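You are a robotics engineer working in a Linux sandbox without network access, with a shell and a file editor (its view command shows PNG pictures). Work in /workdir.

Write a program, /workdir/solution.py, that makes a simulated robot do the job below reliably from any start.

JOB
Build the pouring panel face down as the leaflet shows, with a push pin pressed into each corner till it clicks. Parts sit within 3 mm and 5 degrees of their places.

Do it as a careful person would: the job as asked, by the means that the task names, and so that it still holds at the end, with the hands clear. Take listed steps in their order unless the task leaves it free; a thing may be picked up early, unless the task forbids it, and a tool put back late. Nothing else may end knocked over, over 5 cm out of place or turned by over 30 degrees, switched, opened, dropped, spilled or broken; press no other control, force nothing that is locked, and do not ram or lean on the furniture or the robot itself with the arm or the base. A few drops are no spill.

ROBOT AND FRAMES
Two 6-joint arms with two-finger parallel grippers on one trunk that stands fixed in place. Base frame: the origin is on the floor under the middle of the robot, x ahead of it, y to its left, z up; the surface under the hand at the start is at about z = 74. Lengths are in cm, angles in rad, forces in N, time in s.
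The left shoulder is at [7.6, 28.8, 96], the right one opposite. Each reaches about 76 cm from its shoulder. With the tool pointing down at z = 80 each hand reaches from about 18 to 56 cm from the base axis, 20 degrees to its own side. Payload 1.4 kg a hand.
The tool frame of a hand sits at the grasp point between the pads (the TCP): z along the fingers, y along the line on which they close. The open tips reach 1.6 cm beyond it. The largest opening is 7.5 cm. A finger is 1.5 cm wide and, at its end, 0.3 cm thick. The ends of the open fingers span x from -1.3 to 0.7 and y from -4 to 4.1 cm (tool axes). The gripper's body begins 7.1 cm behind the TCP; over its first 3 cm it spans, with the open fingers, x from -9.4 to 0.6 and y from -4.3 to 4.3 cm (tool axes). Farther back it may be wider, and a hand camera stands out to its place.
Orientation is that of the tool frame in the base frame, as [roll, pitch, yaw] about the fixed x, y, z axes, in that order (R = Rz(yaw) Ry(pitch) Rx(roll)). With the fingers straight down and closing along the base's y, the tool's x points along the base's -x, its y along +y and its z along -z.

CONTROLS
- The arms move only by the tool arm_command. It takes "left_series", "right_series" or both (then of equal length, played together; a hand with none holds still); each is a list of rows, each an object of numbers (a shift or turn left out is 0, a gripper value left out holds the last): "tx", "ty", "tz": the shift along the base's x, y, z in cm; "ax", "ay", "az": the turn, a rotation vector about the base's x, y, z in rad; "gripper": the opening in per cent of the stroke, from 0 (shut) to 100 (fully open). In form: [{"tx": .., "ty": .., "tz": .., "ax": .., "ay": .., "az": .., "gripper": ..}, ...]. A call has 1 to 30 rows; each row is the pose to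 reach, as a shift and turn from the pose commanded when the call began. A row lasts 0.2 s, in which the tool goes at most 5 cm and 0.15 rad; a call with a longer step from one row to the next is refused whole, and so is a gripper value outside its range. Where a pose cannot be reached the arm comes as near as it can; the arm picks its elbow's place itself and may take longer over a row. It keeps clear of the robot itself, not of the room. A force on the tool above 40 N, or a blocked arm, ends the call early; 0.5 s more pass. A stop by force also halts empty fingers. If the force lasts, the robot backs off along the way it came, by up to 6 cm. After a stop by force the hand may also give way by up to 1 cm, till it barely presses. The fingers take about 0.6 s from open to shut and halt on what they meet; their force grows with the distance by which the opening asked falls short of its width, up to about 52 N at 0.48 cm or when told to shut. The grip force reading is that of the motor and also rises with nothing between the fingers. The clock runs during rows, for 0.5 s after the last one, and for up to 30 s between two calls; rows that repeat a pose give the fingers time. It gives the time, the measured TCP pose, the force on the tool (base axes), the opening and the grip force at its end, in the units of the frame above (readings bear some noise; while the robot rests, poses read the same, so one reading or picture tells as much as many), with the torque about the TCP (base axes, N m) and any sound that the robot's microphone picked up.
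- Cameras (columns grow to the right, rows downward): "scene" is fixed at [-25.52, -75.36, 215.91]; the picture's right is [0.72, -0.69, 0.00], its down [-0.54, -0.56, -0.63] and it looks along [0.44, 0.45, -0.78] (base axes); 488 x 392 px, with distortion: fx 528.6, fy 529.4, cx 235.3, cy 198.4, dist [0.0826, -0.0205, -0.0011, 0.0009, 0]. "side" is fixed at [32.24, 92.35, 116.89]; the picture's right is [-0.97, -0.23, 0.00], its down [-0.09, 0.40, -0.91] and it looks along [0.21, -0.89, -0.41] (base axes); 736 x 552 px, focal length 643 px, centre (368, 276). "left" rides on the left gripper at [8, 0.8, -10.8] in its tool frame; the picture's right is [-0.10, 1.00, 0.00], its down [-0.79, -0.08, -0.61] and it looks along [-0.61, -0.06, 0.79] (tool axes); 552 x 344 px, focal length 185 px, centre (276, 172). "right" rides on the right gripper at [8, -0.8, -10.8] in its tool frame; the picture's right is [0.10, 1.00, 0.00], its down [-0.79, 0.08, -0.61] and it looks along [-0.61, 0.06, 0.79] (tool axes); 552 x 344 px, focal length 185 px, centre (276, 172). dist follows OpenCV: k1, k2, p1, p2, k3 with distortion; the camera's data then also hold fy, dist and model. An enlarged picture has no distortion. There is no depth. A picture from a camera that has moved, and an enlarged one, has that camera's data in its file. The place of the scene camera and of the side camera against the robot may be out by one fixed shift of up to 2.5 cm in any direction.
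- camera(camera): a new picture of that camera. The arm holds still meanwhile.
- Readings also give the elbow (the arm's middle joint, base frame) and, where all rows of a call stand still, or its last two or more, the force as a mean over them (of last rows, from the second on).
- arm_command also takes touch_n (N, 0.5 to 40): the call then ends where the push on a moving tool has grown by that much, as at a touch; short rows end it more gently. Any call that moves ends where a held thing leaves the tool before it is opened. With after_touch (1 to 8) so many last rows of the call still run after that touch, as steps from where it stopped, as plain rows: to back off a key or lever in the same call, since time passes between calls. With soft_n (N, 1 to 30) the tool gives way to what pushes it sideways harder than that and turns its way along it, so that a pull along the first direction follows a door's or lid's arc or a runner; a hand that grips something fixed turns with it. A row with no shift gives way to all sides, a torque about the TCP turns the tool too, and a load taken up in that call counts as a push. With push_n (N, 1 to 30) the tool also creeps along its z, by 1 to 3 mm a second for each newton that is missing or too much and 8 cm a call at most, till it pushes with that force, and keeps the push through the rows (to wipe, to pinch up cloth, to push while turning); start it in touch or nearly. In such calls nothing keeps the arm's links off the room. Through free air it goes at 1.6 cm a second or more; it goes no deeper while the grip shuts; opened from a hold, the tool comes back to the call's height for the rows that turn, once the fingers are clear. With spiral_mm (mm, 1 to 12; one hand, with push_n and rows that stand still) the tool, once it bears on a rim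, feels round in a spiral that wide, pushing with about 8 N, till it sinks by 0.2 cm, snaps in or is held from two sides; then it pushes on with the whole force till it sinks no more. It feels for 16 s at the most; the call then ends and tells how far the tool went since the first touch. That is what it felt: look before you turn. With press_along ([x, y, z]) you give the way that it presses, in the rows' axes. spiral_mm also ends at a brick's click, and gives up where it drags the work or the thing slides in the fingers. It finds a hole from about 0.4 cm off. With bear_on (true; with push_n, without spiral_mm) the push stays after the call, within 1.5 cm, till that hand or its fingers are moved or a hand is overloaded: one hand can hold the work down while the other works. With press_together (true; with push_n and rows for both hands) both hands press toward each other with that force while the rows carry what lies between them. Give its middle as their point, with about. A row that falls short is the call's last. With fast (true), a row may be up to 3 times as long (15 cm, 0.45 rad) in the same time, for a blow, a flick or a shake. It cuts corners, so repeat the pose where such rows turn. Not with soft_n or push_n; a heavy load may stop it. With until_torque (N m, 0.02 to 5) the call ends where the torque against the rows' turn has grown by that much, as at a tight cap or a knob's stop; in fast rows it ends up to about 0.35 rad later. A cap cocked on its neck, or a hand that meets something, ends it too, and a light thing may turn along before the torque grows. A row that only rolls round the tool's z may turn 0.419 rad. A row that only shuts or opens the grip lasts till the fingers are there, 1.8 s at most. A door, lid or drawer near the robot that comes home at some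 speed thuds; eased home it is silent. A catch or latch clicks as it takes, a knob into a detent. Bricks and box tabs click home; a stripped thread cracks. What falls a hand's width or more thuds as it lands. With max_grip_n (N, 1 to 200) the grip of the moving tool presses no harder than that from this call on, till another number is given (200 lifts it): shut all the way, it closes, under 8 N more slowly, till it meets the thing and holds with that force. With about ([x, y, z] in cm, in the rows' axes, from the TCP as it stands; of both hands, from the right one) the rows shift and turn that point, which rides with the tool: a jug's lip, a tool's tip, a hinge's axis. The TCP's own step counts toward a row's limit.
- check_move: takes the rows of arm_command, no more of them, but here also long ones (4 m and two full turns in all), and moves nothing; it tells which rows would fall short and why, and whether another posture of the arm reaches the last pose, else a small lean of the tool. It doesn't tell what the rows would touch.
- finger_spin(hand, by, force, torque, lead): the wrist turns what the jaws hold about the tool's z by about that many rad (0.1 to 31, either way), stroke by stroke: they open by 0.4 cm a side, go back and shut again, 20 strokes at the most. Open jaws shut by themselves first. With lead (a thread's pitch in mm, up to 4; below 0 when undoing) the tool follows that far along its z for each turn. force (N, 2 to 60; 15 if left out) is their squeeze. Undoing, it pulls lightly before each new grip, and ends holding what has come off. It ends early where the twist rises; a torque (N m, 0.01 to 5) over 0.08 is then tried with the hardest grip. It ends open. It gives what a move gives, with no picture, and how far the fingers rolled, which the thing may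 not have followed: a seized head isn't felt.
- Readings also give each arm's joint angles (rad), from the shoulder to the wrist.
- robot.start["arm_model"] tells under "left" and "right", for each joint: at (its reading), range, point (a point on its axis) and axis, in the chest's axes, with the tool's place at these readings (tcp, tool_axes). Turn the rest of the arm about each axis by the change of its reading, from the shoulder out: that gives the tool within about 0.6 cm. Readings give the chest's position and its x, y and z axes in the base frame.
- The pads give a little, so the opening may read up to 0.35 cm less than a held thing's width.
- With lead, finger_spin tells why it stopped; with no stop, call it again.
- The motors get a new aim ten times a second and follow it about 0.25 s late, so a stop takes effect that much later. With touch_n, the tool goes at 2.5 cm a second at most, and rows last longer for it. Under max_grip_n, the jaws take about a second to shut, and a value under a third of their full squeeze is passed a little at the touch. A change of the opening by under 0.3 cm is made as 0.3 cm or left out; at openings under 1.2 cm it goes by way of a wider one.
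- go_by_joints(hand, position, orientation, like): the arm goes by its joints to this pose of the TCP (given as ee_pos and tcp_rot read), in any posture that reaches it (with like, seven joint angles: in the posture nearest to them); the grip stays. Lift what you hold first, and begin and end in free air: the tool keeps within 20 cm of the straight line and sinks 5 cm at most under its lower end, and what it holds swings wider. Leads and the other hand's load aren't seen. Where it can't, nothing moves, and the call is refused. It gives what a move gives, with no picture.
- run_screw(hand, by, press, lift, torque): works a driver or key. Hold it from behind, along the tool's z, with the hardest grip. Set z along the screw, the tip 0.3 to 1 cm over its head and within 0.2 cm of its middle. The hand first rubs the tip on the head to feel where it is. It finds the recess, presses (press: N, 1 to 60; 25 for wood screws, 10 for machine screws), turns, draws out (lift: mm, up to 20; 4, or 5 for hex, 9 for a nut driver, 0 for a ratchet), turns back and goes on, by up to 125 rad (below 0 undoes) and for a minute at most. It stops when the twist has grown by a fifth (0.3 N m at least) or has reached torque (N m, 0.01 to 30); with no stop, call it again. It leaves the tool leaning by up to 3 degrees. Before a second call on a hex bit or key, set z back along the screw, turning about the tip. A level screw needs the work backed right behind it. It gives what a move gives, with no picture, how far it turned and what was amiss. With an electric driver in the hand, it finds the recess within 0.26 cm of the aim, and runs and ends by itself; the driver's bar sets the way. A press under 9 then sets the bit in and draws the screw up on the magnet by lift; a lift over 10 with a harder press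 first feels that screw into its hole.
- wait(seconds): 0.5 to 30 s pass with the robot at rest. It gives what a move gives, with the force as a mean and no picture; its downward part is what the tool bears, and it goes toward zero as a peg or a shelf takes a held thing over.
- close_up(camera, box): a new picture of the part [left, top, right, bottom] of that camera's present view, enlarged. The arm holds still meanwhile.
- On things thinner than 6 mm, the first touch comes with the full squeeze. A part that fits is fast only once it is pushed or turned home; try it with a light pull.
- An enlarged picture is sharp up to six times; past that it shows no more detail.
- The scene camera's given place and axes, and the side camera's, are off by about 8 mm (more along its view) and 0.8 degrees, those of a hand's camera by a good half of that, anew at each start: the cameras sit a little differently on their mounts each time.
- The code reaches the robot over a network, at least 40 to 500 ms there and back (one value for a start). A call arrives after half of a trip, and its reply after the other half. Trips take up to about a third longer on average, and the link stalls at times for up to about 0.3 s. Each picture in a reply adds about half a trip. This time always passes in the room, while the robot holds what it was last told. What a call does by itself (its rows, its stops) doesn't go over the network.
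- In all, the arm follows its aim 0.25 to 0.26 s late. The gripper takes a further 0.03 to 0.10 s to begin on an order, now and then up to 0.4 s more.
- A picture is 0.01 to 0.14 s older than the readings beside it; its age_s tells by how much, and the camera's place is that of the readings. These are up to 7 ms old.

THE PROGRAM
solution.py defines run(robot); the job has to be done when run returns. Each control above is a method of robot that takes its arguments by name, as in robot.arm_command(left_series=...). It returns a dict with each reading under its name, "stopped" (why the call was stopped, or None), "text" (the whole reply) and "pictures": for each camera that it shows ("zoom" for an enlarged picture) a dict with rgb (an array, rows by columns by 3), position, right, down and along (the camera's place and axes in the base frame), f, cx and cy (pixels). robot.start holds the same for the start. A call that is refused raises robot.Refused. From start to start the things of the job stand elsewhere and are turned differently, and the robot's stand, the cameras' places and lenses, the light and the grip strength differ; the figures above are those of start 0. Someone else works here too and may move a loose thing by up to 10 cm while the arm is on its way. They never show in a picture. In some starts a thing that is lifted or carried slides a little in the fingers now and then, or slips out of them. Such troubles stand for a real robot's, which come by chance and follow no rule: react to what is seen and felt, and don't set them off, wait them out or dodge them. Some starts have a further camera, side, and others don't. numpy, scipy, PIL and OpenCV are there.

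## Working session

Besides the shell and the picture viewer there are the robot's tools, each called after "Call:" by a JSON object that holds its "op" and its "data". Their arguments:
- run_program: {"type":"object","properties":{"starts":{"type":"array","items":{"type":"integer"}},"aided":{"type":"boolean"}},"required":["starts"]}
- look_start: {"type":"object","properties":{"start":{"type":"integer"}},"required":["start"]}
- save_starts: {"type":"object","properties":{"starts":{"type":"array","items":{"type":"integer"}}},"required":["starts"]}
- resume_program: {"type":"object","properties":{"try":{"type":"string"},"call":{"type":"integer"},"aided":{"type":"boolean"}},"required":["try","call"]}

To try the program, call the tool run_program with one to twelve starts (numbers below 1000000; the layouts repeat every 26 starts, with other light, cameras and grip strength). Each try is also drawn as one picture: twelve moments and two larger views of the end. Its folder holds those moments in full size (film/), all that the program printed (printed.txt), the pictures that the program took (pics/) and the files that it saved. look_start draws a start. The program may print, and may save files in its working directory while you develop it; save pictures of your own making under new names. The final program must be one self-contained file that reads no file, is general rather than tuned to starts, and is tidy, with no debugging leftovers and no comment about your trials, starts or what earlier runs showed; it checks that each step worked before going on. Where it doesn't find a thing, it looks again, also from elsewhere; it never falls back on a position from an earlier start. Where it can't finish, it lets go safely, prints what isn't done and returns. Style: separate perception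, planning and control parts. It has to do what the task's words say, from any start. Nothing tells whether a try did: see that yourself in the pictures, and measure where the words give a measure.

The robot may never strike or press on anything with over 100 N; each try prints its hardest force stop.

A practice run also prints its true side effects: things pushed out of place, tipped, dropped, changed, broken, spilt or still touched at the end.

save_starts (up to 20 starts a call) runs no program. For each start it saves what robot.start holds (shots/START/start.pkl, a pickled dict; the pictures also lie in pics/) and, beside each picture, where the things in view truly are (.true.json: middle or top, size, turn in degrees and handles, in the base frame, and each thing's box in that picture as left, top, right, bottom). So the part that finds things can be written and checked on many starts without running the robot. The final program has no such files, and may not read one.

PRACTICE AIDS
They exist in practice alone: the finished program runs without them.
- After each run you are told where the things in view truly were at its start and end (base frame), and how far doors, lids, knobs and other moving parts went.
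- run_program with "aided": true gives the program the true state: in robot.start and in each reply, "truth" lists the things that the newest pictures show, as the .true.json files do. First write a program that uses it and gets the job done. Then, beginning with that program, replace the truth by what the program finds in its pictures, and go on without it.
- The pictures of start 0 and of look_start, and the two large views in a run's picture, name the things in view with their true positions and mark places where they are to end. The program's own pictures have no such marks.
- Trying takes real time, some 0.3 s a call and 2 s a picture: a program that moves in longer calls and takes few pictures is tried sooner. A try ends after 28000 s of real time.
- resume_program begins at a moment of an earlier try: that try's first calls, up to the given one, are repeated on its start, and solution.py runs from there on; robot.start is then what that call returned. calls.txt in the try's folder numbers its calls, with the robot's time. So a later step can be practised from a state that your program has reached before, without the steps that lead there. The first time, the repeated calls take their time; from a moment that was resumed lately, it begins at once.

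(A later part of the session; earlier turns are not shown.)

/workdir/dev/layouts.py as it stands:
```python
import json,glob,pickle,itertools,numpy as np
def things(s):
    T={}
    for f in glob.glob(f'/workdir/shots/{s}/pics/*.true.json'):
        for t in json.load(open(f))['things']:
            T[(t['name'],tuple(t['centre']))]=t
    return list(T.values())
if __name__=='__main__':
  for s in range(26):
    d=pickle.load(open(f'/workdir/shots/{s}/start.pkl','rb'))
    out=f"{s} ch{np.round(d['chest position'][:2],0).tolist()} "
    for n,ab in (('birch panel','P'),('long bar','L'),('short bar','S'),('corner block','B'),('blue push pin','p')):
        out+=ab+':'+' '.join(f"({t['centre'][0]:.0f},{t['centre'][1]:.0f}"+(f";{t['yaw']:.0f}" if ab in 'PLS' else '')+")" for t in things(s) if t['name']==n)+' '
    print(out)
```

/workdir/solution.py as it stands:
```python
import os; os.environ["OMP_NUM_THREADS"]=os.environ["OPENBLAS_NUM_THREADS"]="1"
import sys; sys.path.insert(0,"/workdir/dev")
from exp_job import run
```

```bash
cd /workdir; cat src/g_control.py src/h_survey.py; cat dev/exp_job.py dev/build.py
```

```text
# ================================================================== control

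class Hand:
    """Moves one arm and its fingers, and takes pictures with its camera."""

    ROW_KEYS = ('tx', 'ty', 'tz', 'ax', 'ay', 'az')
    TIPS = np.array([(0.1, -1, FINGER_TIP), (0.1, 1, FINGER_TIP)])
    TOUCH = 3.2         # an upward force that the joints' friction does not account for
    LAG_LIMIT = 11.3    # with its aim farther off than this, the arm counts as blocked

    def __init__(self, robot, name):
        self.robot, self.name = robot, name
        self.arm = Arm(name, robot.start)
        self.q = self.aim = self.goal = self.arm.solve(read_pose(robot.start, name))
        self.play = 0.0
        self.gain = 1.0
        self.load = self.gripped = None     # the part in the fingers, and its pose there when it last moved
        self.heard = ''
        self.stopped = False
        self.note(robot.start)
        picture = robot.start['pictures'][name]
        self.lens = dict(picture, rgb=np.zeros_like(picture['rgb']))

    def listen(self, reply):
        self.heard += str(reply.get('heard') or '')
        return reply

    def note(self, reply):
        q = self.arm.solve(read_pose(reply, self.name))
        self.play = float(np.clip(self.play + (q[0] - self.q[0]) / self.arm.errors[PLAY], -1, 1))
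        self.q, self.reply = q, self.listen(reply)
        self.gap = reply[self.name + '_finger_gap']
        self.pose = self.arm.tool(q, self.play)

    def send(self, aims, gap=None, **options):
        """Plays one row for each set of joint angles."""
        for begin in range(0, len(aims), 30):
            chunk = np.array(aims[begin:begin + 30])
            steps = step_between(self.arm.frames(self.aim)[-1], self.arm.frames(chunk)[-1])
            rows = [dict(zip(self.ROW_KEYS, map(float, step))) for step in steps]
            if gap is not None:
                rows[0]['gripper'] = float(np.clip(100 * gap / FULL_GAP, 0, 100))
            self.note(self.robot.arm_command(**{self.name + '_series': rows}, **options))
            self.aim = chunk[-1]
            if self.reply['stopped'] or 'out of reach' in self.reply['text']:
                self.aim, self.goal, self.stopped = self.q, self.q, True
                raise Trouble(f'the {self.name} arm was stopped: {self.reply["stopped"] or "out of reach"}')

    def follow(self, path, pace=1.0, rest=2, keep_trim=False, **options):
        """Runs along joint angles, easing in and out. The trim is what the aim needs beyond the goal."""
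        trim = (self.aim - self.goal) * keep_trim
        corners = np.vstack([self.aim, np.array(path) + trim])
        fine = np.vstack([np.linspace(a, b, 12, endpoint=False) for a, b in zip(corners, corners[1:])] + [corners[-1]])
        poses = self.arm.frames(fine)[-1]
        steps = step_between(poses[:-1], poses[1:])
        effort = np.max([norm(steps[:, :3]) / 4, norm(steps[:, 3:]) / 0.12, np.abs(np.diff(fine, axis=0)).max(1) / 0.12], 0)
        done = np.r_[0, np.cumsum(effort / pace + 1e-9)]
        count = int(done[-1]) + 1 + 2 * (done[-1] > 1.5)
        speed = np.minimum(np.minimum(np.arange(count), np.arange(count)[::-1]) + 1, 3)
        times = np.r_[np.cumsum(speed) / speed.sum(), np.ones(rest)] * done[-1]
        self.goal = np.array(path[-1])
        self.send(np.array([np.interp(times, done, joint) for joint in fine.T]).T, **options)

    def travel(self, path, **options):
        """Follows a path through free air, and makes sure that it has got there."""
        for _ in range(3):
            self.follow(path, **options)
            if np.abs(self.q - self.goal).max() < 0.035:
                return
            self.aim, path = self.q, path[-1:]
        raise Trouble(f'the {self.name} arm does not get where it should')

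    def slide(self, pose, pace=0.4, keep_trim=True, **options):
        """Takes the tool straight to a pose."""
        start = self.arm.tool(self.goal)
        step = step_between(start, pose)
        count = int(max(norm(step[:3]), norm(step[3:]) * 10)) + 1
        poses = np.array([nudged(start, step * (k + 1) / count) for k in range(count)])
        self.follow(self.arm.bounded(self.arm.motors_for(poses)), pace, keep_trim=keep_trim, **options)

    def miss(self, pose, points):
        """Where points of the tool frame are, less where they would be at pose."""
        return carry(self.pose, points) - carry(pose, points)

    def edge_to(self, pose):
        """A short move that also makes up for some of what the joints' friction has held back."""
        error = self.goal - self.q
        error[0] += self.play * self.arm.errors[PLAY]
        old, self.goal = self.goal, self.arm.bounded(self.arm.motors_for(pose))
        self.send([self.aim + self.goal - old + np.clip(0.6 * error, -0.015, 0.015)] * 2)

    def settle(self, pose, points=TIPS, within=0.08, tries=12, way=-UP, depth=0.2):
        """Edges toward a pose till the points are that near their places, across the way down and in depth."""
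        for _ in range(tries):
            miss = self.miss(pose, points)
            if norm(miss + miss[:, 2:] * way).max() < within and np.abs(miss[:, 2]).max() < depth:
                break
            self.edge_to(pose)

    def plunge(self, turn, pose, points):
        """Lowers points to their height at pose by one joint, while friction keeps the other joints still."""
        depth = self.miss(pose, points)[:, 2].mean()
        self.goal = self.goal + depth * turn
        for _ in range(int(depth / 0.3) + 4):
            self.send([self.aim + 0.3 * turn])
            if self.miss(pose, points)[:, 2].mean() < 0.05:
                break

    def creep(self, pose, points=TIPS):
        """Goes down to a pose in short steps, till something holds the points up; tells how much too high they end."""
        start = self.arm.tool(self.goal)
        way = step_between(start, pose)
        count, done = int(norm(way[:3]) / 0.33) + 1, 1
        for _ in range(count + 6):
            goal = nudged(start, way * done / count)
            self.edge_to(goal)
            behind = self.miss(goal, points)[:, 2].max() > 0.5
            done += not behind
            if done > count or (behind and self.reply[self.name + '_force'][2] > self.TOUCH):
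                break
        return self.miss(pose, points)[:, 2].max()

    def push_down(self, pose, point, most):
        """Presses a point of the tool down with a growing force, till it snaps; tells whether it did."""
        q = self.arm.motors_for(pose)
        lag = self.arm.lag_for(q, -UP, point)
        most = min(most, self.LAG_LIMIT / norm(lag @ self.arm.slope(q, point)))
        self.heard = ''
        for force in np.linspace(0, most, int(most / 4) + 1)[1:]:
            self.follow([q + force * lag], pace=0.3, rest=3)
            DEBUG('log', f'   push {force:.0f} {self.miss(pose, point).round(2)} {self.reply[self.name + "_force"]}')
            if 'snap' in self.heard or self.miss(pose, point)[2] < -1.8:
                break
        self.follow([q], pace=0.4)
        return 'snap' in self.heard

    def relax(self):
        """Stops pressing on whatever is touched."""
        self.follow([self.q], pace=0.3)

    def withdraw(self, by=HOVER):
        """Goes straight up with a load or shut fingers, and along the pads with open ones."""
        self.goal = self.q
        self.slide((raised if self.load or self.gap < 1 else backed)(self.pose, by), pace=0.5, keep_trim=False)

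    def resync(self):
        """After a stop the robot's aim is not known exactly, so it is set anew, in free air."""
        pose = self.arm.frames(self.q)[-1]
        self.aim = self.goal = self.q
        self.note(self.robot.go_by_joints(
            hand=self.name, position=pose[:3, 3].tolist(), like=np.insert(self.q, 2, 0).tolist(),
            orientation=Rotation.from_matrix(pose[:3, :3]).as_euler('xyz').tolist()))
        self.stopped = False

    def grip(self, gap):
        self.send([self.aim] * 4, gap=gap)

    def hold(self, part):
        self.load = part
        part.ride_on(self)
        self.gripped = part.local

    def release(self, gap):
        part, self.load = self.load, None
        part.ride_on(None)
        self.grip(gap)

    def camera(self):
        mount = self.arm.mount()
        return Camera(self.pose @ mount, [(hand_shape(round(self.gap + 0.1, 1), self.arm.side), inverse(mount))])

    def in_view(self, camera):
        return camera.bodies() + [self.load] * (self.load is not None)

    def look(self, points=None, camera=None, margin=1.0):
        """A picture; with points, enlarged to the part of the view that holds them and a margin."""
        camera = camera or self.camera()
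        if points is None:
            return View(self.listen(self.robot.camera(camera=self.name))['pictures'][self.name], camera, self.gain)
        whole = View(self.lens, camera)
        pixels, depth = whole.project(np.atleast_2d(points))
        pixels = np.clip(pixels, 0, whole.size)
        low, high = pixels.min(0), pixels.max(0)
        share = np.clip(((high - low + 2 * margin * whole.focal / max(depth.min(), 8)) / whole.size).max(), 1 / 6, 1)
        corner = np.clip((low + high - share * whole.size) / 2, 0, (1 - share) * whole.size)
        box = [int(v) for v in (*corner, *(corner + share * whole.size))]
        return View(self.listen(self.robot.close_up(camera=self.name, box=box))['pictures']['zoom'], camera, self.gain)


class Robot:
    """Both hands at one scene; while one works, the other waits at the side."""

    def __init__(self, robot, scene):
        self.scene = scene
        self.hands = [Hand(robot, name) for name in ('right', 'left')]
        self.lookouts = {hand: Lookouts(hand) for hand in self.hands}
        self.out = list(self.hands)

    def park(self, keep=None):
        for hand in [hand for hand in self.out if hand is not keep]:
            side = hand.arm.side
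            self.go(hand, hand.arm.solve(tool_pose((24, -52 * side, 100), -0.9 * side)))
            self.out.remove(hand)

    def use(self, hand):
        self.park(keep=hand)
        self.out = [hand]

    def go(self, hand, q, gap=None):
        path = route(self.scene, hand, q, gap)
        if path is None:
            raise Trouble(f'the {hand.name} hand has no clear way')
        hand.travel(path, gap=gap)

    def visit(self, hand, merit):
        """Takes the hand to its best lookout."""
        self.use(hand)
        index, path = self.lookouts[hand].best(self.scene, merit)
        hand.travel(path)
        return index


class Survey:
    """Finds the panel, calibrates both arms on it, and finds the other things."""

    SIGHTINGS = 10
    LOOKS = 24

    def __init__(self, robot):
        self.robot, self.scene = robot, robot.scene

    def overview(self, hand, middle):
        """A high view of the table around a place, which also gives the camera's colour cast."""
        lookouts = self.robot.lookouts[hand]
        x, y = grid(np.linspace(-15, 15, 7), np.linspace(-24, 24, 7))
        high = hand.arm.tool(lookouts.q)[:, 2, 3] > 94
        self.robot.visit(hand, high * lookouts.sight(np.c_[x + middle[0], y + middle[1], 0 * x + PANEL_Z]).sum(1))
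        view = hand.look()
        colour = Chart(view, TABLE_Z).table_colour()
        hand.gain = view.gain = np.float32(view.gain * TABLE_GREY / colour)
        return view

    def find_panel(self, hand):
        for middle in ((45, 8), (38, -6), (45, 22), (55, 0)):
            chart = Chart(self.overview(hand, middle), PANEL_Z)
            for _, x, y, yaw in chart.peaks(PANEL, [])[:2]:
                panel = Body(PANEL, flat_pose(x, y, PANEL_Z, yaw))
                if self.sight(hand, Calibration(hand.arm, panel, anchored=False), [panel]):
                    return panel
        raise Trouble('the panel is not to be seen')

    def sight(self, hand, calibration, things):
        """Measures where the camera is against the panel, and learns from it."""
        panel, doubt = calibration.panel, calibration.doubt(hand.q) + spread(0.15, 0.005)
        slack = float(np.clip(2 * np.sqrt(np.trace(doubt[:3, :3]) + 400 * np.trace(doubt[3:, 3:])), 0.8, 5))
        view = hand.look(panel.corners(), margin=slack)
        fit = align([view], things, {view.camera: doubt}, slack, [panel])
        share, count = fit.support()
        DEBUG('sight', view, [panel], things, share, count, slack)
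        if share > 0.4 and count > 60:
            calibration.add(hand.q, hand.play, view.camera.pose, fit.doubt(view.camera))
        return share > 0.4 and count > 60

    def calibrate(self, hand, anchored):
        panel = self.scene.panel
        calibration = Calibration(hand.arm, panel, anchored)
        lookouts = self.robot.lookouts[hand]
        marks = carry(panel.pose, np.c_[np.vstack([DOWELS, (DOWELS + np.roll(DOWELS, 1, 0)) / 2]), np.ones(8)])
        fresh = (lookouts.sight(marks) > 0.15).sum(1) >= 7
        for _ in range(2 * self.SIGHTINGS):
            self.sight(hand, calibration, self.scene.things)
            if len(calibration.sightings) == self.SIGHTINGS:
                return
            news = np.linalg.slogdet(np.eye(6) + calibration.doubt(lookouts.q) @ np.linalg.inv(spread(0.1, 0.004)))[1]
            fresh &= np.abs(lookouts.q - hand.q).max(1) > 0.25
            self.robot.visit(hand, news * fresh)
        raise Trouble(f'the {hand.name} camera does not make out the panel')

    def find_leaflet(self):
        x, y = grid((22, 30), np.linspace(-28, 28, 9))
        foot = self.scene.panel.pose[:3, 3] + np.c_[x, y, 0 * x]
        merits = {hand: self.robot.lookouts[hand].sight(foot).sum(1) for hand in self.robot.hands}
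        for hand in np.repeat(self.robot.hands[::-1], 3):
            self.robot.visit(hand, merits[hand])
            leaflet = find_leaflet(hand.look(), self.scene)
            if leaflet:
                return leaflet
            merits[hand] *= np.abs(self.robot.lookouts[hand].q - hand.q).max(1) > 0.5
        return None

    def search(self, counts, near=None):
        """Looks around, first near a place if one is given, till the scene holds so many things of each shape."""
        scene, robot = self.scene, self.robot
        x, y = grid(np.arange(20, 84, 4.0), np.arange(-56, 57, 4.0) + scene.panel.pose[1, 3])
        cells = np.c_[x, y, np.full(len(x), TABLE_Z + 1)]

        def around(place, reach):
            return np.exp(-0.5 * (norm(cells[:, :2] - place[:2]) / reach) ** 2)

        need = around(scene.panel.middle + (3, 0, 0), 45) * (scene.level(cells) < TABLE_Z + 4) * (x > scene.panel.middle[0] - 23)
        need *= 1 if near is None else 0.02 + around(near, 8)
        sights = {hand: robot.lookouts[hand].sight(cells) for hand in robot.hands}
        for turn in range(self.LOOKS):
            if all(len(scene.parts(shape)) >= count for shape, count in counts.items() if shape in PARTS or turn < 10):
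                return True
            merits = {hand: sights[hand] @ need * (1 if hand in robot.out else 0.6) for hand in robot.hands}
            hand = max(merits, key=lambda hand: merits[hand].max())
            index = robot.visit(hand, merits[hand])
            total = need.sum()
            need *= 1 - 0.9 * sights[hand][index]
            sights[hand][np.abs(robot.lookouts[hand].q - hand.q).max(1) < 0.25] = 0
            for suspect in scan(hand, scene, [*PARTS, RACK], near is not None):
                need += 0.03 * total * around(suspect.middle, 2.5)
            DEBUG('log', f'look {turn} {hand.name} {hand.pose[:3, 3].round()} ' + ' '.join(str(len(scene.parts(s))) for s in [*PARTS, RACK]))
        return False

    def begin(self):
        """Till things are found, the hands keep above them all, and before the place where the leaflet may be."""
        scene, (first, second) = self.scene, self.robot.hands
        ceiling = Body(block_of('unknown things', 10, 100, -80, 90, 70, TABLE_Z + 5.5))
        scene.guards.append(ceiling)
        panel = scene.panel = self.find_panel(first)
        wall = Body(block_of('unknown leaflet', 16, 60, -30, 30, -2, 30), make_pose(at=panel.pose[:3, 3]))
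        scene.guards.append(wall)
        mat = Body(MAT_SHAPE, raised(panel.pose, TABLE_Z - PANEL_Z))
        scene.things += [panel, mat]
        mat.ride_on(panel)
        self.calibrate(first, anchored=False)
        self.overview(second, panel.middle)
        self.calibrate(second, anchored=True)
        mat.ride_on(None)
        leaflet = self.find_leaflet()
        if leaflet:
            scene.things.append(leaflet)
            scene.guards.remove(wall)
        self.search(PARTS | {RACK: 1})
        scene.guards.remove(ceiling)
        scene.extent = np.vstack([thing.corners()[:, :2] for thing in scene.things])
"""the job with logs, pictures and checkpoints"""
from xp import *
import traceback,zlib,io,os
SHAPES={s.name:s for s in (PANEL,MAT_SHAPE,LONG_BAR,SHORT_BAR,BLOCK,PIN,RACK,LEAFLET,STAND)}
GR=[g for s in PARTS for g in GRASPS[s]]
class Proxy:
    def __init__(s,r): s.r=r; s.start=r.start; s.n=0; s.Refused=r.Refused; s.clock=0
    def __getattr__(s,k):
        def f(**a):
            s.n+=1; out=getattr(s.r,k)(**a); s.clock=out.get('clock',s.clock)
            pickle.dump((s.n,k,{**out,'pictures':{n:{**p,'rgb':None} for n,p in out.get('pictures',{}).items()}}),open('replies.pkl','ab'))
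            if out.get('heard') or out.get('stopped'): log(f"   ! {out.get('heard')} | {out.get('stopped')}")
            return out
        return f
class P(pickle.Pickler):
    def persistent_id(s,o):
        if isinstance(o,Proxy): return 'robot'
        if isinstance(o,Shape) and SHAPES.get(o.name) is o: return o.name
        if isinstance(o,Grasp) and o in GR: return GR.index(o)
def load_state(path,robot=None):
    class U(pickle.Unpickler):
        def persistent_load(s,k): return robot if k=='robot' else SHAPES[k] if isinstance(k,str) else GR[min(k,len(GR)-1)]
    return U(io.BytesIO(zlib.decompress(open(path,'rb').read()))).load()
R=None; N=[0]; TR=[]
def log(t):
    open('log.txt','a').write(f'{R.n:4d} {t}\n'.replace('\n ',' '))
    if t.startswith('TROUBLE'): TR.append(f'{R.n}:{t[8:40]}')
def pic(view,fitted,things,label):
    os.makedirs('v',exist_ok=True); show(view,fitted,things,f'{R.n} {label}'); N[0]+=1; cv2.imwrite(f'v/{R.n:04d}_{N[0]:03d}.jpg',IMS.pop(),[1,92])
def dbg(tag,*a):
    if tag=='log': log(a[0])
    elif tag=='view': pic(*a)
    elif tag=='sight': pic(*a[:3],f'sight {a[3]:.2f}')
    elif tag=='match': pic(*a[:3],' '.join(f'{n[:2]}{s:.2f}' for n,s in a[3]))
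    elif tag=='step':
        os.makedirs('st',exist_ok=True); b=io.BytesIO(); P(b).dump(a[0]); open(f'st/{R.n}.pkl','wb').write(zlib.compress(b.getvalue(),1))
        if len(TR)>=MAXTR: raise KeyboardInterrupt
sol.DEBUG=dbg; MAXTR=int(open('/workdir/dev/maxtr.txt').read())
def run(robot):
    global R
    R=Proxy(robot); t0=time.time(); job=None
    try:
        if robot.start['clock']>0:
            path=open('/workdir/dev/resume.txt').read().strip(); job=load_state(path,R); R.n=int(os.path.basename(path)[:-4])
        else: pickle.dump(robot.start,open('start.pkl','wb')); job=Job(R); job.survey.begin()
        job.build(); job.robot.park()
    except KeyboardInterrupt: pass
    except Exception: log(traceback.format_exc()); print(traceback.format_exc()[-300:])
    print('LEFT',job and job.scene.panel and [job.left_to_do(s) for s in PARTS],'real',round(time.time()-t0),'troubles',TR)
import glob,sys,re
src=''.join(open(f).read() for f in sorted(glob.glob('/workdir/src/*.py')))
open('/workdir/dev/sol.py','w').write(src+'\n\ndef DEBUG(*args):\n    pass\n')
if len(sys.argv)>1:
    if sys.argv[1]=='final': open('/workdir/solution.py','w').write(re.sub(r'(?m)^ *DEBUG\(.*\n','',src))
    else: open('/workdir/solution.py','w').write(f'import os; os.environ["OMP_NUM_THREADS"]=os.environ["OPENBLAS_NUM_THREADS"]="1"\nimport sys; sys.path.insert(0,"/workdir/dev")\nfrom {sys.argv[1]} import run\n')
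```

```bash
cd /workdir; cat src/a_base.py src/b_shapes.py
```

```text
"""Builds the pouring panel: long bars, short bars, corner blocks, push pins.

Geometry     poses and the shapes of the parts
Perception   finds parts and fits their edges in the pictures
Kinematics   the arms, and what their readings leave out
Planning     grasps, free places and clear paths
Control      moves, grips and presses
Job          the steps of the leaflet, each checked before the next

Lengths are in cm, angles in rad, forces in N; poses are 4 x 4 matrices, or stacks of them.
"""
import collections
import contextlib
import functools
import itertools

import cv2
import numpy as np
from scipy.linalg import eigh
from scipy.optimize import least_squares
from scipy.spatial import ConvexHull
from scipy.spatial.transform import Rotation


class Trouble(Exception):
    """A step did not go as planned."""


# ================================================================= geometry

UP = np.array([0.0, 0.0, 1.0])
DEG = np.pi / 180


def rot_about(axis, angle):
    a, b = (axis + 1) % 3, (axis + 2) % 3
    rot = np.zeros(np.shape(angle) + (3, 3))
    rot[..., axis, axis] = 1
    rot[..., a, a] = rot[..., b, b] = np.cos(angle)
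    rot[..., b, a] = np.sin(angle)
    rot[..., a, b] = -rot[..., b, a]
    return rot


rot_x, rot_y, rot_z = (functools.partial(rot_about, axis) for axis in range(3))


def rot_of(vector):
    return cv2.Rodrigues(np.array(vector, float))[0]


def vector_of(rot):
    return Rotation.from_matrix(rot.reshape(-1, 3, 3)).as_rotvec().reshape(rot.shape[:-1])


def make_pose(rot=np.eye(3), at=(0, 0, 0)):
    pose = np.zeros(np.broadcast_shapes(rot.shape[:-2], np.shape(at)[:-1]) + (4, 4))
    pose[..., :3, :3], pose[..., :3, 3], pose[..., 3, 3] = rot, at, 1
    return pose


def flat_pose(x, y, z, yaw=0.0):
    return make_pose(rot_z(yaw), np.stack(np.broadcast_arrays(x, y, z), -1))


def inverse(pose):
    rot = pose[..., :3, :3].swapaxes(-1, -2)
    return make_pose(rot, -(rot @ pose[..., :3, 3:])[..., 0])


def carry(pose, points):
    at = pose[..., None, :3, 3] if pose.ndim > 2 and np.ndim(points) > 1 else pose[..., :3, 3]
    return np.asarray(points, float) @ pose[..., :3, :3].swapaxes(-1, -2) + at


def shifted(pose, by):
    return make_pose(pose[..., :3, :3], pose[..., :3, 3] + by)


def raised(pose, by):
    return shifted(pose, np.multiply.outer(by, UP))


def nudged(pose, step):
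    """The pose shifted by step[:3] and turned about its own origin by step[3:]."""
    return make_pose(rot_of(step[3:]) @ pose[..., :3, :3], pose[..., :3, 3] + step[:3])


def step_between(old, new):
    turn = vector_of(new[..., :3, :3] @ old[..., :3, :3].swapaxes(-1, -2))
    return np.concatenate([new[..., :3, 3] - old[..., :3, 3], turn], -1)


def yaw_of(pose):
    return np.arctan2(pose[..., 1, 0], pose[..., 0, 0])


def wrap(angle):
    return (angle + np.pi) % (2 * np.pi) - np.pi


def norm(vectors):
    return np.linalg.norm(vectors, axis=-1)


def unit(vectors):
    vectors = np.asarray(vectors, float)
    return vectors / np.maximum(norm(vectors), 1e-12)[..., None]


def angle_between(a, b):
    return np.arccos(np.clip((unit(a) * unit(b)).sum(-1), -1, 1))


def turn_onto(a, b):
    """The smallest rotation that takes direction a to direction b."""
    return rot_of(unit(np.cross(a, b)) * angle_between(a, b))


def rolled(pose, toward):
    """The pose turned about its own z till its y is as near as it can be to a direction."""
    x, y, _ = toward @ pose[:3, :3]
    return pose @ make_pose(rot_z(np.arctan2(-x, y)))


def grid(*axes):
    """Every combination of the axes' values, as one flat array for each axis."""
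    return [axis.ravel() for axis in np.meshgrid(*axes, indexing='ij')]



TABLE, MAT, WOOD, DOWEL, CHERRY, BLUE, STEEL, HAND, HOLE, CARD = range(10)


class Shape:
    """Convex solids, with the edges of them that a camera can see."""

    def __init__(self, name):
        self.name = name
        self.solids = []     # (face normals, face offsets, material, middle, radius)
        self.corners = []    # the solids' vertices
        self.lines = []      # (from, to)
        self.rings = []      # (middle, radius, is a hole); their axis is z
        self.cones = []      # (x, y, lower (radius, z), upper (radius, z))

    def solid(self, points, material):
        points = np.array(points, float)
        faces = np.unique(ConvexHull(points).equations.round(7), axis=0)
        middle = (points.min(0) + points.max(0)) / 2
        self.solids.append((faces[:, :3], -faces[:, 3], material, middle, norm(points - middle).max()))
        self.corners.append(points)

    def prism(self, outline, low, high, material):
        self.solid([(x, y, z) for x, y in outline for z in (low, high)], material)
        for a, b in zip(outline, outline[1:] + outline[:1]):
            for line in (((*a, low), (*b, low)), ((*a, high), (*b, high)), ((*a, low), (*a, high))):
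                self.lines.append(np.array(line, float))

    def box(self, x0, x1, y0, y1, low, high, material):
        self.prism([(x0, y0), (x1, y0), (x1, y1), (x0, y1)], low, high, material)

    def turned(self, x, y, profile, material):
        """A convex body of revolution; profile lists (radius, z)."""
        around = np.arange(20) * np.pi / 10
        self.solid([(x + r * np.cos(a), y + r * np.sin(a), z) for r, z in profile for a in around], material)
        self.cones += [(x, y, *pair) for pair in zip(profile, profile[1:])]

    def ring(self, x, y, z, radius, hole=False):
        self.rings.append((np.array([x, y, z], float), radius, hole))

    def edge_points(self, eye, spacing):
        """Points on the edges as seen from eye, their tangents, and which lie on a hole's rim."""
        lines = list(self.lines)
        for x, y, (r0, z0), (r1, z1) in self.cones:
            away = eye - (x, y, z0)
            cosine = (r0 + (r1 - r0) / (z1 - z0) * away[2]) / max(norm(away[:2]), 1e-6)
            if abs(cosine) < 0.9:
                for a in np.arctan2(away[1], away[0]) + np.arccos(cosine) * np.array([1, -1]):
                    lines.append(np.array([(x + r * np.cos(a), y + r * np.sin(a), z) for r, z in ((r0, z0), (r1, z1))]))
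        points, tangents, holes = [], [], []
        for a, b in lines:
            n = int(np.clip(round(norm(b - a) / spacing), 1, 150))
            points.append(a + np.outer((np.arange(n) + 0.5) / n, b - a))
            tangents.append(np.tile(unit(b - a), (n, 1)))
            holes.append(np.zeros(n, bool))
        for middle, radius, hole in self.rings:
            n = int(np.clip(2 * np.pi * radius / spacing, 10, 48))
            a = np.arange(n) * 2 * np.pi / n
            points.append(middle + radius * np.c_[np.cos(a), np.sin(a), 0 * a])
            tangents.append(np.c_[-np.sin(a), np.cos(a), 0 * a])
            holes.append(np.full(n, hole))
        return np.vstack(points), np.vstack(tangents), np.concatenate(holes)

    def cast(self, eye, rays, shrink=0.0):
        """Where rays from eye first meet the shape (in ray lengths), the material and the normal there."""
        first = np.full(len(rays), np.inf)
        material = np.zeros(len(rays), int)
        normal = np.zeros((len(rays), 3))
        heading = unit(rays)
        for normals, offsets, stuff, middle, radius in self.solids:
            to_middle = middle - eye
            near = np.flatnonzero(to_middle @ to_middle - (heading @ to_middle) ** 2 < (radius + abs(shrink)) ** 2)
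            if not len(near):
                continue
            slope = rays[near] @ normals.T + 1e-12
            reach = (offsets - shrink - normals @ eye) / slope
            entries = np.where(slope < 0, reach, -np.inf)
            entry = entries.max(1)
            hit = (entry < np.where(slope > 0, reach, np.inf).min(1)) & (entry > 0) & (entry < first[near])
            first[near[hit]] = entry[hit]
            material[near[hit]] = stuff
            normal[near[hit]] = normals[entries[hit].argmax(1)]
        return first, material, normal

    def distance(self, points):
        """How far points lie outside the shape; near its corners a little less than that."""
        return np.min([(points @ normals.T - offsets).max(1) for normals, offsets, *_ in self.solids], axis=0)

    def bounds(self):
        corners = np.vstack(self.corners)
        return corners.min(0), corners.max(0)

    def skin(self):
        """Points all over the surface, closer together on small solids."""
        found = []
        for corners, (*_, radius) in zip(self.corners, self.solids):
            spacing = 0.45 if radius < 3 else 0.9
            points = [corners]
            for triangle in corners[ConvexHull(corners).simplices]:
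                count = int(norm(triangle - np.roll(triangle, 1, 0)).max() / spacing * 2) + 2
                u, v = grid(*[np.linspace(0, 1, count)] * 2)
                points.append(np.c_[u, v, 1 - u - v][u + v < 1.001] @ triangle)
            points = np.vstack(points)
            points = points[np.unique(np.round(points / spacing), axis=0, return_index=True)[1]]
            found += [points, corners[:12]]
        return np.vstack(found)


TABLE_Z = 74.0
MAT_THICK = 0.3
PANEL_HALF = np.array([10.15, 12.7])
PANEL_THICK = 0.6
PANEL_Z = TABLE_Z + MAT_THICK + PANEL_THICK
BAR_HALF_WIDTH = 1.2
BAR_HEIGHT = 2.0
DOWELS = (PANEL_HALF - BAR_HALF_WIDTH) * [(1, 1), (-1, 1), (-1, -1), (1, -1)]
DOWEL_RADIUS = 0.49
DOWEL_HEIGHT = 2.5
HOLE_RADIUS = 0.54
BLOCK_HALF = 2.8
BLOCK_PLATE = 0.5
BLOCK_HEIGHT = 1.9
BLOCK_HOLE = np.array([-1.6, -1.6, BLOCK_HEIGHT])
NEEDLE = 1.2
PIN_HEIGHT = 3.09
PIN_RADIUS = 1.29
PIN_HEAD = np.array([0, 0, 2.82])
PIN_SLOPE = 5.4 * DEG
FINGER_TIP = 1.52
FULL_GAP = 7.5


def panel_shape():
    """Origin: the middle of the upper face; y runs along the long sides."""
    shape = Shape('panel')
    shape.box(-PANEL_HALF[0], PANEL_HALF[0], -PANEL_HALF[1], PANEL_HALF[1], -PANEL_THICK, 0, WOOD)
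    for x, y in DOWELS:
        shape.turned(x, y, [(DOWEL_RADIUS, 0), (DOWEL_RADIUS, DOWEL_HEIGHT - 0.2), (0.36, DOWEL_HEIGHT)], DOWEL)
        shape.ring(x, y, 0, DOWEL_RADIUS)
        shape.ring(x, y, DOWEL_HEIGHT, 0.26, hole=True)
    return shape


def mat_shape():
    shape = Shape('mat')
    shape.box(-13, 13, -15.5, 15.5, 0, MAT_THICK, MAT)
    return shape


def bar_shape(name, half, lap_below):
    """Origin: the middle of the underside; x runs along the bar."""
    shape = Shape(name)
    w, shoulder = BAR_HALF_WIDTH, half - 2 * BAR_HALF_WIDTH
    low, high = (0, BAR_HEIGHT / 2) if lap_below else (BAR_HEIGHT / 2, BAR_HEIGHT)
    shape.box(-half, half, -w, w, low, high, WOOD)
    shape.box(-shoulder, shoulder, -w, w, BAR_HEIGHT - high, BAR_HEIGHT - low, WOOD)
    for x in (w - half, half - w):
        shape.ring(x, 0, high, HOLE_RADIUS, hole=True)
        shape.ring(x, 0, low, HOLE_RADIUS, hole=True)
    return shape


def block_shape():
    """Origin: under the middle of the plate, level with the foot's sole; the hole lies toward -x, -y."""
    shape = Shape('corner block')
    h, cut, inner = BLOCK_HALF, 1.2, -0.35
    shape.prism([(-h, -h), (h, -h), (h, cut), (cut, h), (-h, h)], BLOCK_HEIGHT - BLOCK_PLATE, BLOCK_HEIGHT, CHERRY)
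    shape.prism([(inner, inner), (h, inner), (h, cut), (cut, h), (inner, h)], 0, BLOCK_HEIGHT - BLOCK_PLATE, CHERRY)
    shape.ring(*BLOCK_HOLE, HOLE_RADIUS, hole=True)
    shape.ring(*BLOCK_HOLE[:2], BLOCK_HEIGHT - BLOCK_PLATE, HOLE_RADIUS, hole=True)
    return shape


def pin_shape():
    """Origin: the root of the needle; z runs from there to the head."""
    shape = Shape('push pin')
    shape.turned(0, 0, [(PIN_RADIUS, 0), (PIN_RADIUS, 0.16), (1.21, 0.34), (0.75, 0.75)], BLUE)
    shape.turned(0, 0, [(0.75, 0.75), (0.65, 2.4)], BLUE)
    shape.turned(0, 0, [(0.65, 2.4), (1.01, 2.65), (1.01, 2.99), (0.89, PIN_HEIGHT)], BLUE)
    shape.turned(0, 0, [(0.09, -NEEDLE), (0.09, 0)], STEEL)
    for radius, z in ((PIN_RADIUS, 0), (PIN_RADIUS, 0.16), (1.01, 2.65), (1.01, 2.99), (0.89, PIN_HEIGHT)):
        shape.ring(0, 0, z, radius)
    return shape


def rack_shape():
    shape = Shape('rack')
    shape.box(-11, 11, -1.8, 1.8, 0, 1.6, WOOD)
    return shape


def leaflet_shape():
    """Origin: the middle of the front foot; the board leans back along x."""
    shape = Shape('leaflet')
    shape.solid([(x, y, z) for x, z in ((0, 0), (15.2, 26.4), (18.5, 0)) for y in (-21, 21)], CARD)
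    board = np.array([(0, -21, 0), (0, 21, 0), (15.2, 21, 26.4), (15.2, -21, 26.4)])
    shape.lines += zip(board, np.roll(board, 1, 0))
    return shape


def block_of(name, *limits):
    shape = Shape(name)
    shape.box(*limits, HAND)
    return shape


def stand_shape():
    """The robot's own stand and the feet of its arms, with the room that it keeps around them; in the base frame."""
    shape = Shape('stand')
    profile = (-20, 70), (17.5, 70), (17.5, 85), (15, 90), (-20, 90)
    shape.solid([(x, y, z) for x, z in profile for y in (-45, 45)], HAND)
    for y in (-29, 29):
        shape.turned(7, y, [(7, 90), (7, 101)], HAND)
    return shape


@functools.lru_cache(maxsize=None)
def hand_shape(gap, side):
    """The gripper and its camera in the tool frame; side is -1 for the left hand and 1 for the right."""
    shape = Shape('hand')
    tip = [(0.73, FINGER_TIP, 0.25), (-0.45, FINGER_TIP, 0.25), (0.73, -1.3, 0.65), (-3.1, -1.3, 0.65)]
    root = tip[2:] + [(0.73, -5.4, 2.4), (-9.2, -5.5, 2.4), (0.73, -7, 2.4), (-9.2, -7, 2.4)]
    for outward, outline in itertools.product((-1, 1), (tip, root)):
        shape.solid([(x, outward * (gap / 2 + y), z) for x, z, thick in outline for y in (0, thick)], HAND)
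    shape.solid(list(itertools.product((-9.4, 0.7), (-4.3, 4.3), (-9.2, -6.4))), HAND)
    shape.solid(list(itertools.product((-7.3, -1.5), (-2.9, 2.9), (-14.3, -9.2))), HAND)
    shape.solid(list(itertools.product((7.7, 10.3), np.array([-1.4, 1.4]) - 0.8 * side, (-13.6, -10.9))), HAND)
    return shape


PANEL = panel_shape()
MAT_SHAPE = mat_shape()
LONG_BAR = bar_shape('long bar', PANEL_HALF[1], True)
SHORT_BAR = bar_shape('short bar', PANEL_HALF[0], False)
BLOCK = block_shape()
PIN = pin_shape()
RACK = rack_shape()
LEAFLET = leaflet_shape()
STAND = stand_shape()
BARS = (LONG_BAR, SHORT_BAR)
PARTS = {LONG_BAR: 2, SHORT_BAR: 2, BLOCK: 4, PIN: 4}


def lying_pin(x, y, level, yaw):
    """A pin on its side with its middle over x, y and its head toward yaw."""
    middle = flat_pose(x, y, level + PIN_RADIUS - 1.5 * PIN_SLOPE, yaw)
    return middle @ make_pose(rot_y(np.pi / 2 + PIN_SLOPE)) @ make_pose(at=(0, 0, -1.5))


class Body:
    """A shape at a pose."""

    def __init__(self, shape, pose=np.eye(4)):
        self.shape = shape
        self.base = None    # the body or hand that this one rides on
        self.pose = pose

    @property
    def pose(self):
        return self.local if self.base is None else self.base.pose @ self.local

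    @pose.setter
    def pose(self, pose):
        self.local = pose if self.base is None else inverse(self.base.pose) @ pose

    def ride_on(self, base):
        pose = self.pose
        self.base = base
        self.pose = pose

    @property
    def middle(self):
        return carry(self.pose, np.mean(self.shape.bounds, 0))

    def cast(self, eye, rays, shrink=0.0):
        pose = self.pose
        rot = pose[:3, :3]
        first, material, normal = self.shape.cast((eye - pose[:3, 3]) @ rot, rays @ rot, shrink)
        return first, material, normal @ rot.T

    def clearance(self, points, within):
        """How near the points come to the body, or within if none comes that near."""
        pose = self.pose
        local = (points - pose[:3, 3]) @ pose[:3, :3]
        low, high = self.shape.bounds
        local = local[((local > low - within) & (local < high + within)).all(1)]
        return min(within, self.shape.distance(local).min()) if len(local) else within

    def corners(self):
        return carry(self.pose, np.vstack(self.shape.corners))


def cast_all(bodies, eye, rays, shrink=0.0):
    first = np.full(len(rays), np.inf)
    material = np.full(len(rays), TABLE)
    normal = np.tile(UP, (len(rays), 1))
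    for body in bodies:
        reach, stuff, face = body.cast(eye, rays, shrink)
        nearer = reach < first
        first[nearer], material[nearer], normal[nearer] = reach[nearer], stuff[nearer], face[nearer]
    return first, material, normal


class Scene:
    """What is known to stand where."""

    def __init__(self):
        self.things = []
        self.guards = [Body(STAND)]     # spaces to keep out of
        self.panel = None
        self.extent = None              # points that are surely on the table
        self.last_seen = {}             # by shape: where a part went missing

    def forget(self, part):
        self.things.remove(part)
        self.last_seen[part.shape] = part.middle

    def without(self, *bodies):
        return [thing for thing in self.things if thing not in bodies]

    def parts(self, shape):
        return [thing for thing in self.things if thing.shape is shape]

    def loose(self, shape):
        return [part for part in self.parts(shape) if part.base is not self.panel]

    def assembly(self):
        return [self.panel] + [thing for thing in self.things if thing.base is self.panel]

    def clearance(self, points, *ignored):
        """How near the points come to anything, up to 2 cm; the leaflet is given a wider berth."""
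        gaps = [points[:, 2].min() - TABLE_Z]
        for body in self.guards + self.without(*ignored):
            berth = 1.0 if body.shape is LEAFLET else 0.0
            gaps.append(body.clearance(points, 2 + berth) - berth)
        return min(gaps)

    def level(self, places, *ignored):
        """The height of whatever is uppermost at each place."""
        eye = np.r_[np.mean(places, 0)[:2], 1e4]
        rays = np.c_[places[:, :2], np.full(len(places), TABLE_Z)] - eye
        return 1e4 + np.minimum(cast_all(self.without(*ignored), eye, rays)[0], 1) * rays[:, 2]
```

```bash
cd /workdir; python3 dev/build.py exp_job; cat dev/maxtr.txt; cat dev/stats.py; python3 dev/layouts.py | cut -c1-220; cp -r src tmp/src_v4
```

```text
4
"""stats.py run-prefix : one line per run: steps with attempts"""
import sys,glob,re
for f in sorted(glob.glob(f'/workdir/runs/{sys.argv[1]}*/log.txt')):
    out=[]
    for l in open(f):
        w=l.split()
        if len(w)<2 or not w[0].isdigit(): continue
        k=w[1]
        if k in('mount','lay'): out.append(f" {w[0]}{'m' if k=='mount' else 'y'}{ {'long':'L','short':'S','corner':'B','push':'P'}[w[2]]}{w[4][0]}")
        elif k=='press': out.append(f' {w[0]}pr')
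        elif k in('fetch','pull'): out.append(f' {w[0]}{k}')
        elif k=='entry': out.append('.')
        elif k=='push' and out and not out[-1].startswith('>'): out.append('>'+w[2])
        elif k=='push': out[-1]='>'+w[2]
        elif k=='grip' and out and out[-1].startswith('>'): out.append('')
        elif k=='TROUBLE': out.append(f' !{w[0]}')
    print(f.split('/')[-2],''.join(out))
0 ch[0.0, 0.0] P:(47,7;-90) L:(48,26;-2) (31,22;-84) S:(47,-16;-10) (42,-23;173) B:(40,49) (48,36) (40,-34) (64,-7) p:(80,-24) (50,-37) (62,-37) (50,-29) 
1 ch[-0.0, 0.0] P:(47,2;-90) L:(48,22;-1) (52,28;4) S:(47,-17;0) (46,-41;173) B:(33,48) (43,38) (37,-29) (46,-23) p:(65,-10) (32,-20) (55,-27) (66,-35) 
2 ch[-0.0, -0.0] P:(47,7;-90) L:(51,27;4) (44,33;3) S:(44,-15;0) (48,-32;64) B:(62,41) (44,55) (34,-29) (66,-42) p:(71,-16) (64,-2) (72,-22) (58,-38) 
3 ch[0.0, -0.0] P:(47,17;-90) L:(47,38;0) (43,47;6) S:(48,-8;24) (30,3;98) B:(34,61) (31,31) (70,-4) (59,-30) p:(66,20) (68,-21) (51,-21) (40,-25) 
4 ch[-0.0, 0.0] P:(42,12;-90) L:(40,33;-1) (48,40;-168) S:(40,-9;-4) (41,-15;1) B:(56,50) (29,57) (42,-29) (53,-34) p:(38,-7) (54,-23) (57,-2) (70,-23) 
5 ch[0.0, 0.0] P:(42,17;-90) L:(57,44;-84) (34,60;76) S:(29,-17;-90) (34,-2;2) B:(44,62) (37,40) (36,-18) (45,-12) p:(51,-12) (61,19) (45,-28) (63,1) 
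6 ch[0.0, 0.0] P:(37,17;-90) L:(32,60;78) (45,38;-23) S:(33,-30;147) (41,-10;61) B:(57,59) (22,38) (29,-6) (47,-28) p:(56,4) (56,16) (60,-14) (55,-22) 
7 ch[0.0, -0.0] P:(37,12;-90) L:(41,32;-177) (38,43;-11) S:(33,-10;1) (34,-15;-1) B:(30,54) (40,55) (38,-31) (24,-21) p:(40,-4) (57,2) (52,12) (56,-18) 
8 ch[0.0, 0.0] P:(42,12;-90) L:(50,34;-2) (24,45;-86) S:(60,9;-95) (42,-17;-1) B:(41,43) (62,45) (50,-10) (29,-34) p:(25,-3) (63,-22) (45,-35) (26,-8) 
9 ch[-0.0, 0.0] P:(47,7;-90) L:(58,28;14) (33,40;-95) S:(45,-12;-1) (46,-22;5) B:(57,42) (44,40) (43,-31) (34,-41) p:(31,-13) (77,-21) (67,-2) (69,-26) 
10 ch[0.0, 0.0] P:(47,12;-90) L:(48,32;2) (47,37;2) S:(44,-6;8) (71,-19;122) B:(41,44) (53,44) (35,-23) (56,-37) p:(58,-10) (64,14) (51,-12) (62,5) 
11 ch[0.0, 0.0] P:(37,12;-90) L:(44,32;-2) (33,39;-11) S:(34,-9;170) (26,-24;-128) B:(30,51) (47,48) (65,-20) (44,-22) p:(54,12) (46,-36) (59,-10) (55,-28) 
12 ch[0.0, 0.0] P:(47,17;-90) L:(59,52;3) (46,44;-4) S:(42,-2;19) (56,-34;-150) B:(47,36) (46,66) (51,-12) (49,-22) p:(68,2) (66,-8) (32,-18) (78,-17) 
13 ch[0.0, -0.0] P:(47,17;-90) L:(49,36;177) (65,56;-78) S:(46,-3;5) (40,-10;0) B:(54,48) (42,50) (36,-24) (67,12) p:(46,-28) (65,24) (74,-7) (62,-28) 
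14 ch[0.0, 0.0] P:(47,7;-90) L:(50,28;-1) (51,34;7) S:(45,-14;-2) (43,-19;-5) B:(34,44) (48,48) (41,-29) (77,-14) p:(73,-26) (54,-42) (52,-26) (65,-10) 
15 ch[-0.0, -0.0] P:(42,7;-90) L:(49,30;-24) (37,41;2) S:(27,-13;99) (63,-33;70) B:(38,56) (60,16) (28,-29) (38,-16) p:(61,0) (41,-26) (50,-26) (58,-11) 
16 ch[-0.0, 0.0] P:(42,7;-90) L:(42,26;-179) (63,17;-92) S:(37,-13;-11) (40,-25;2) B:(44,35) (34,48) (52,-39) (40,-33) p:(53,-26) (66,-30) (56,-46) (55,-10) 
17 ch[0.0, -0.0] P:(52,2;-90) L:(46,22;168) (59,30;6) S:(44,-17;-3) (51,-28;-14) B:(43,48) (56,37) (75,-43) (55,-42) p:(67,-5) (36,-23) (43,-38) (79,-30) 
18 ch[-0.0, 0.0] P:(42,12;-90) L:(61,19;-97) (53,46;-130) S:(41,-9;-1) (40,-33;177) B:(38,40) (39,60) (37,-23) (47,-17) p:(26,-10) (61,2) (56,-33) (34,-16) 
19 ch[-0.0, 0.0] P:(52,17;-90) L:(59,36;10) (56,45;-4) S:(50,-5;-7) (37,-22;93) B:(66,55) (44,65) (44,-14) (73,3) p:(76,-10) (47,-22) (52,-30) (57,-16) 
20 ch[0.0, -0.0] P: L:(48,28;-9) (58,37;175) S:(47,-14;1) (51,-19;5) B:(54,52) (44,48) (39,-26) (77,-25) p:(56,-28) (67,13) (59,-42) (42,-38) 
21 ch[-0.0, 0.0] P:(47,7;-90) L:(42,28;-2) (53,45;91) S:(31,-8;89) (47,-16;154) B:(38,36) (62,34) (34,-29) (55,-38) p:(68,-20) (68,-28) (43,-33) (46,-26) 
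22 ch[0.0, -0.0] P:(52,7;-90) L:(64,30;177) (43,44;-84) S:(46,-12;169) (48,-21;-1) B:(52,55) (56,46) (75,-25) (46,-29) p:(53,-39) (36,-27) (68,-10) (41,-39) 
23 ch[0.0, 0.0] P:(47,2;-90) L:(43,21;1) (41,50;28) S:(31,-14;91) (50,-32;18) B:(44,33) (65,37) (59,-49) (71,-35) p:(34,-32) (34,-42) (65,-1) (66,-21) 
24 ch[-0.0, 0.0] P:(42,2;-90) L:(52,26;-164) (24,15;-94) S:(42,-19;2) (42,-25;180) B:(33,45) (27,33) (30,-43) (39,-47) p:(28,-20) (62,0) (39,-36) (72,-27) 
25 ch[-0.0, 0.0] P:(47,12;-90) L:(30,28;98) (48,39;163) S:(31,-4;75) (36,-31;-83) B:(69,45) (64,28) (45,-10) (52,-20) p:(65,13) (64,-27) (57,-39) (67,4) 
```

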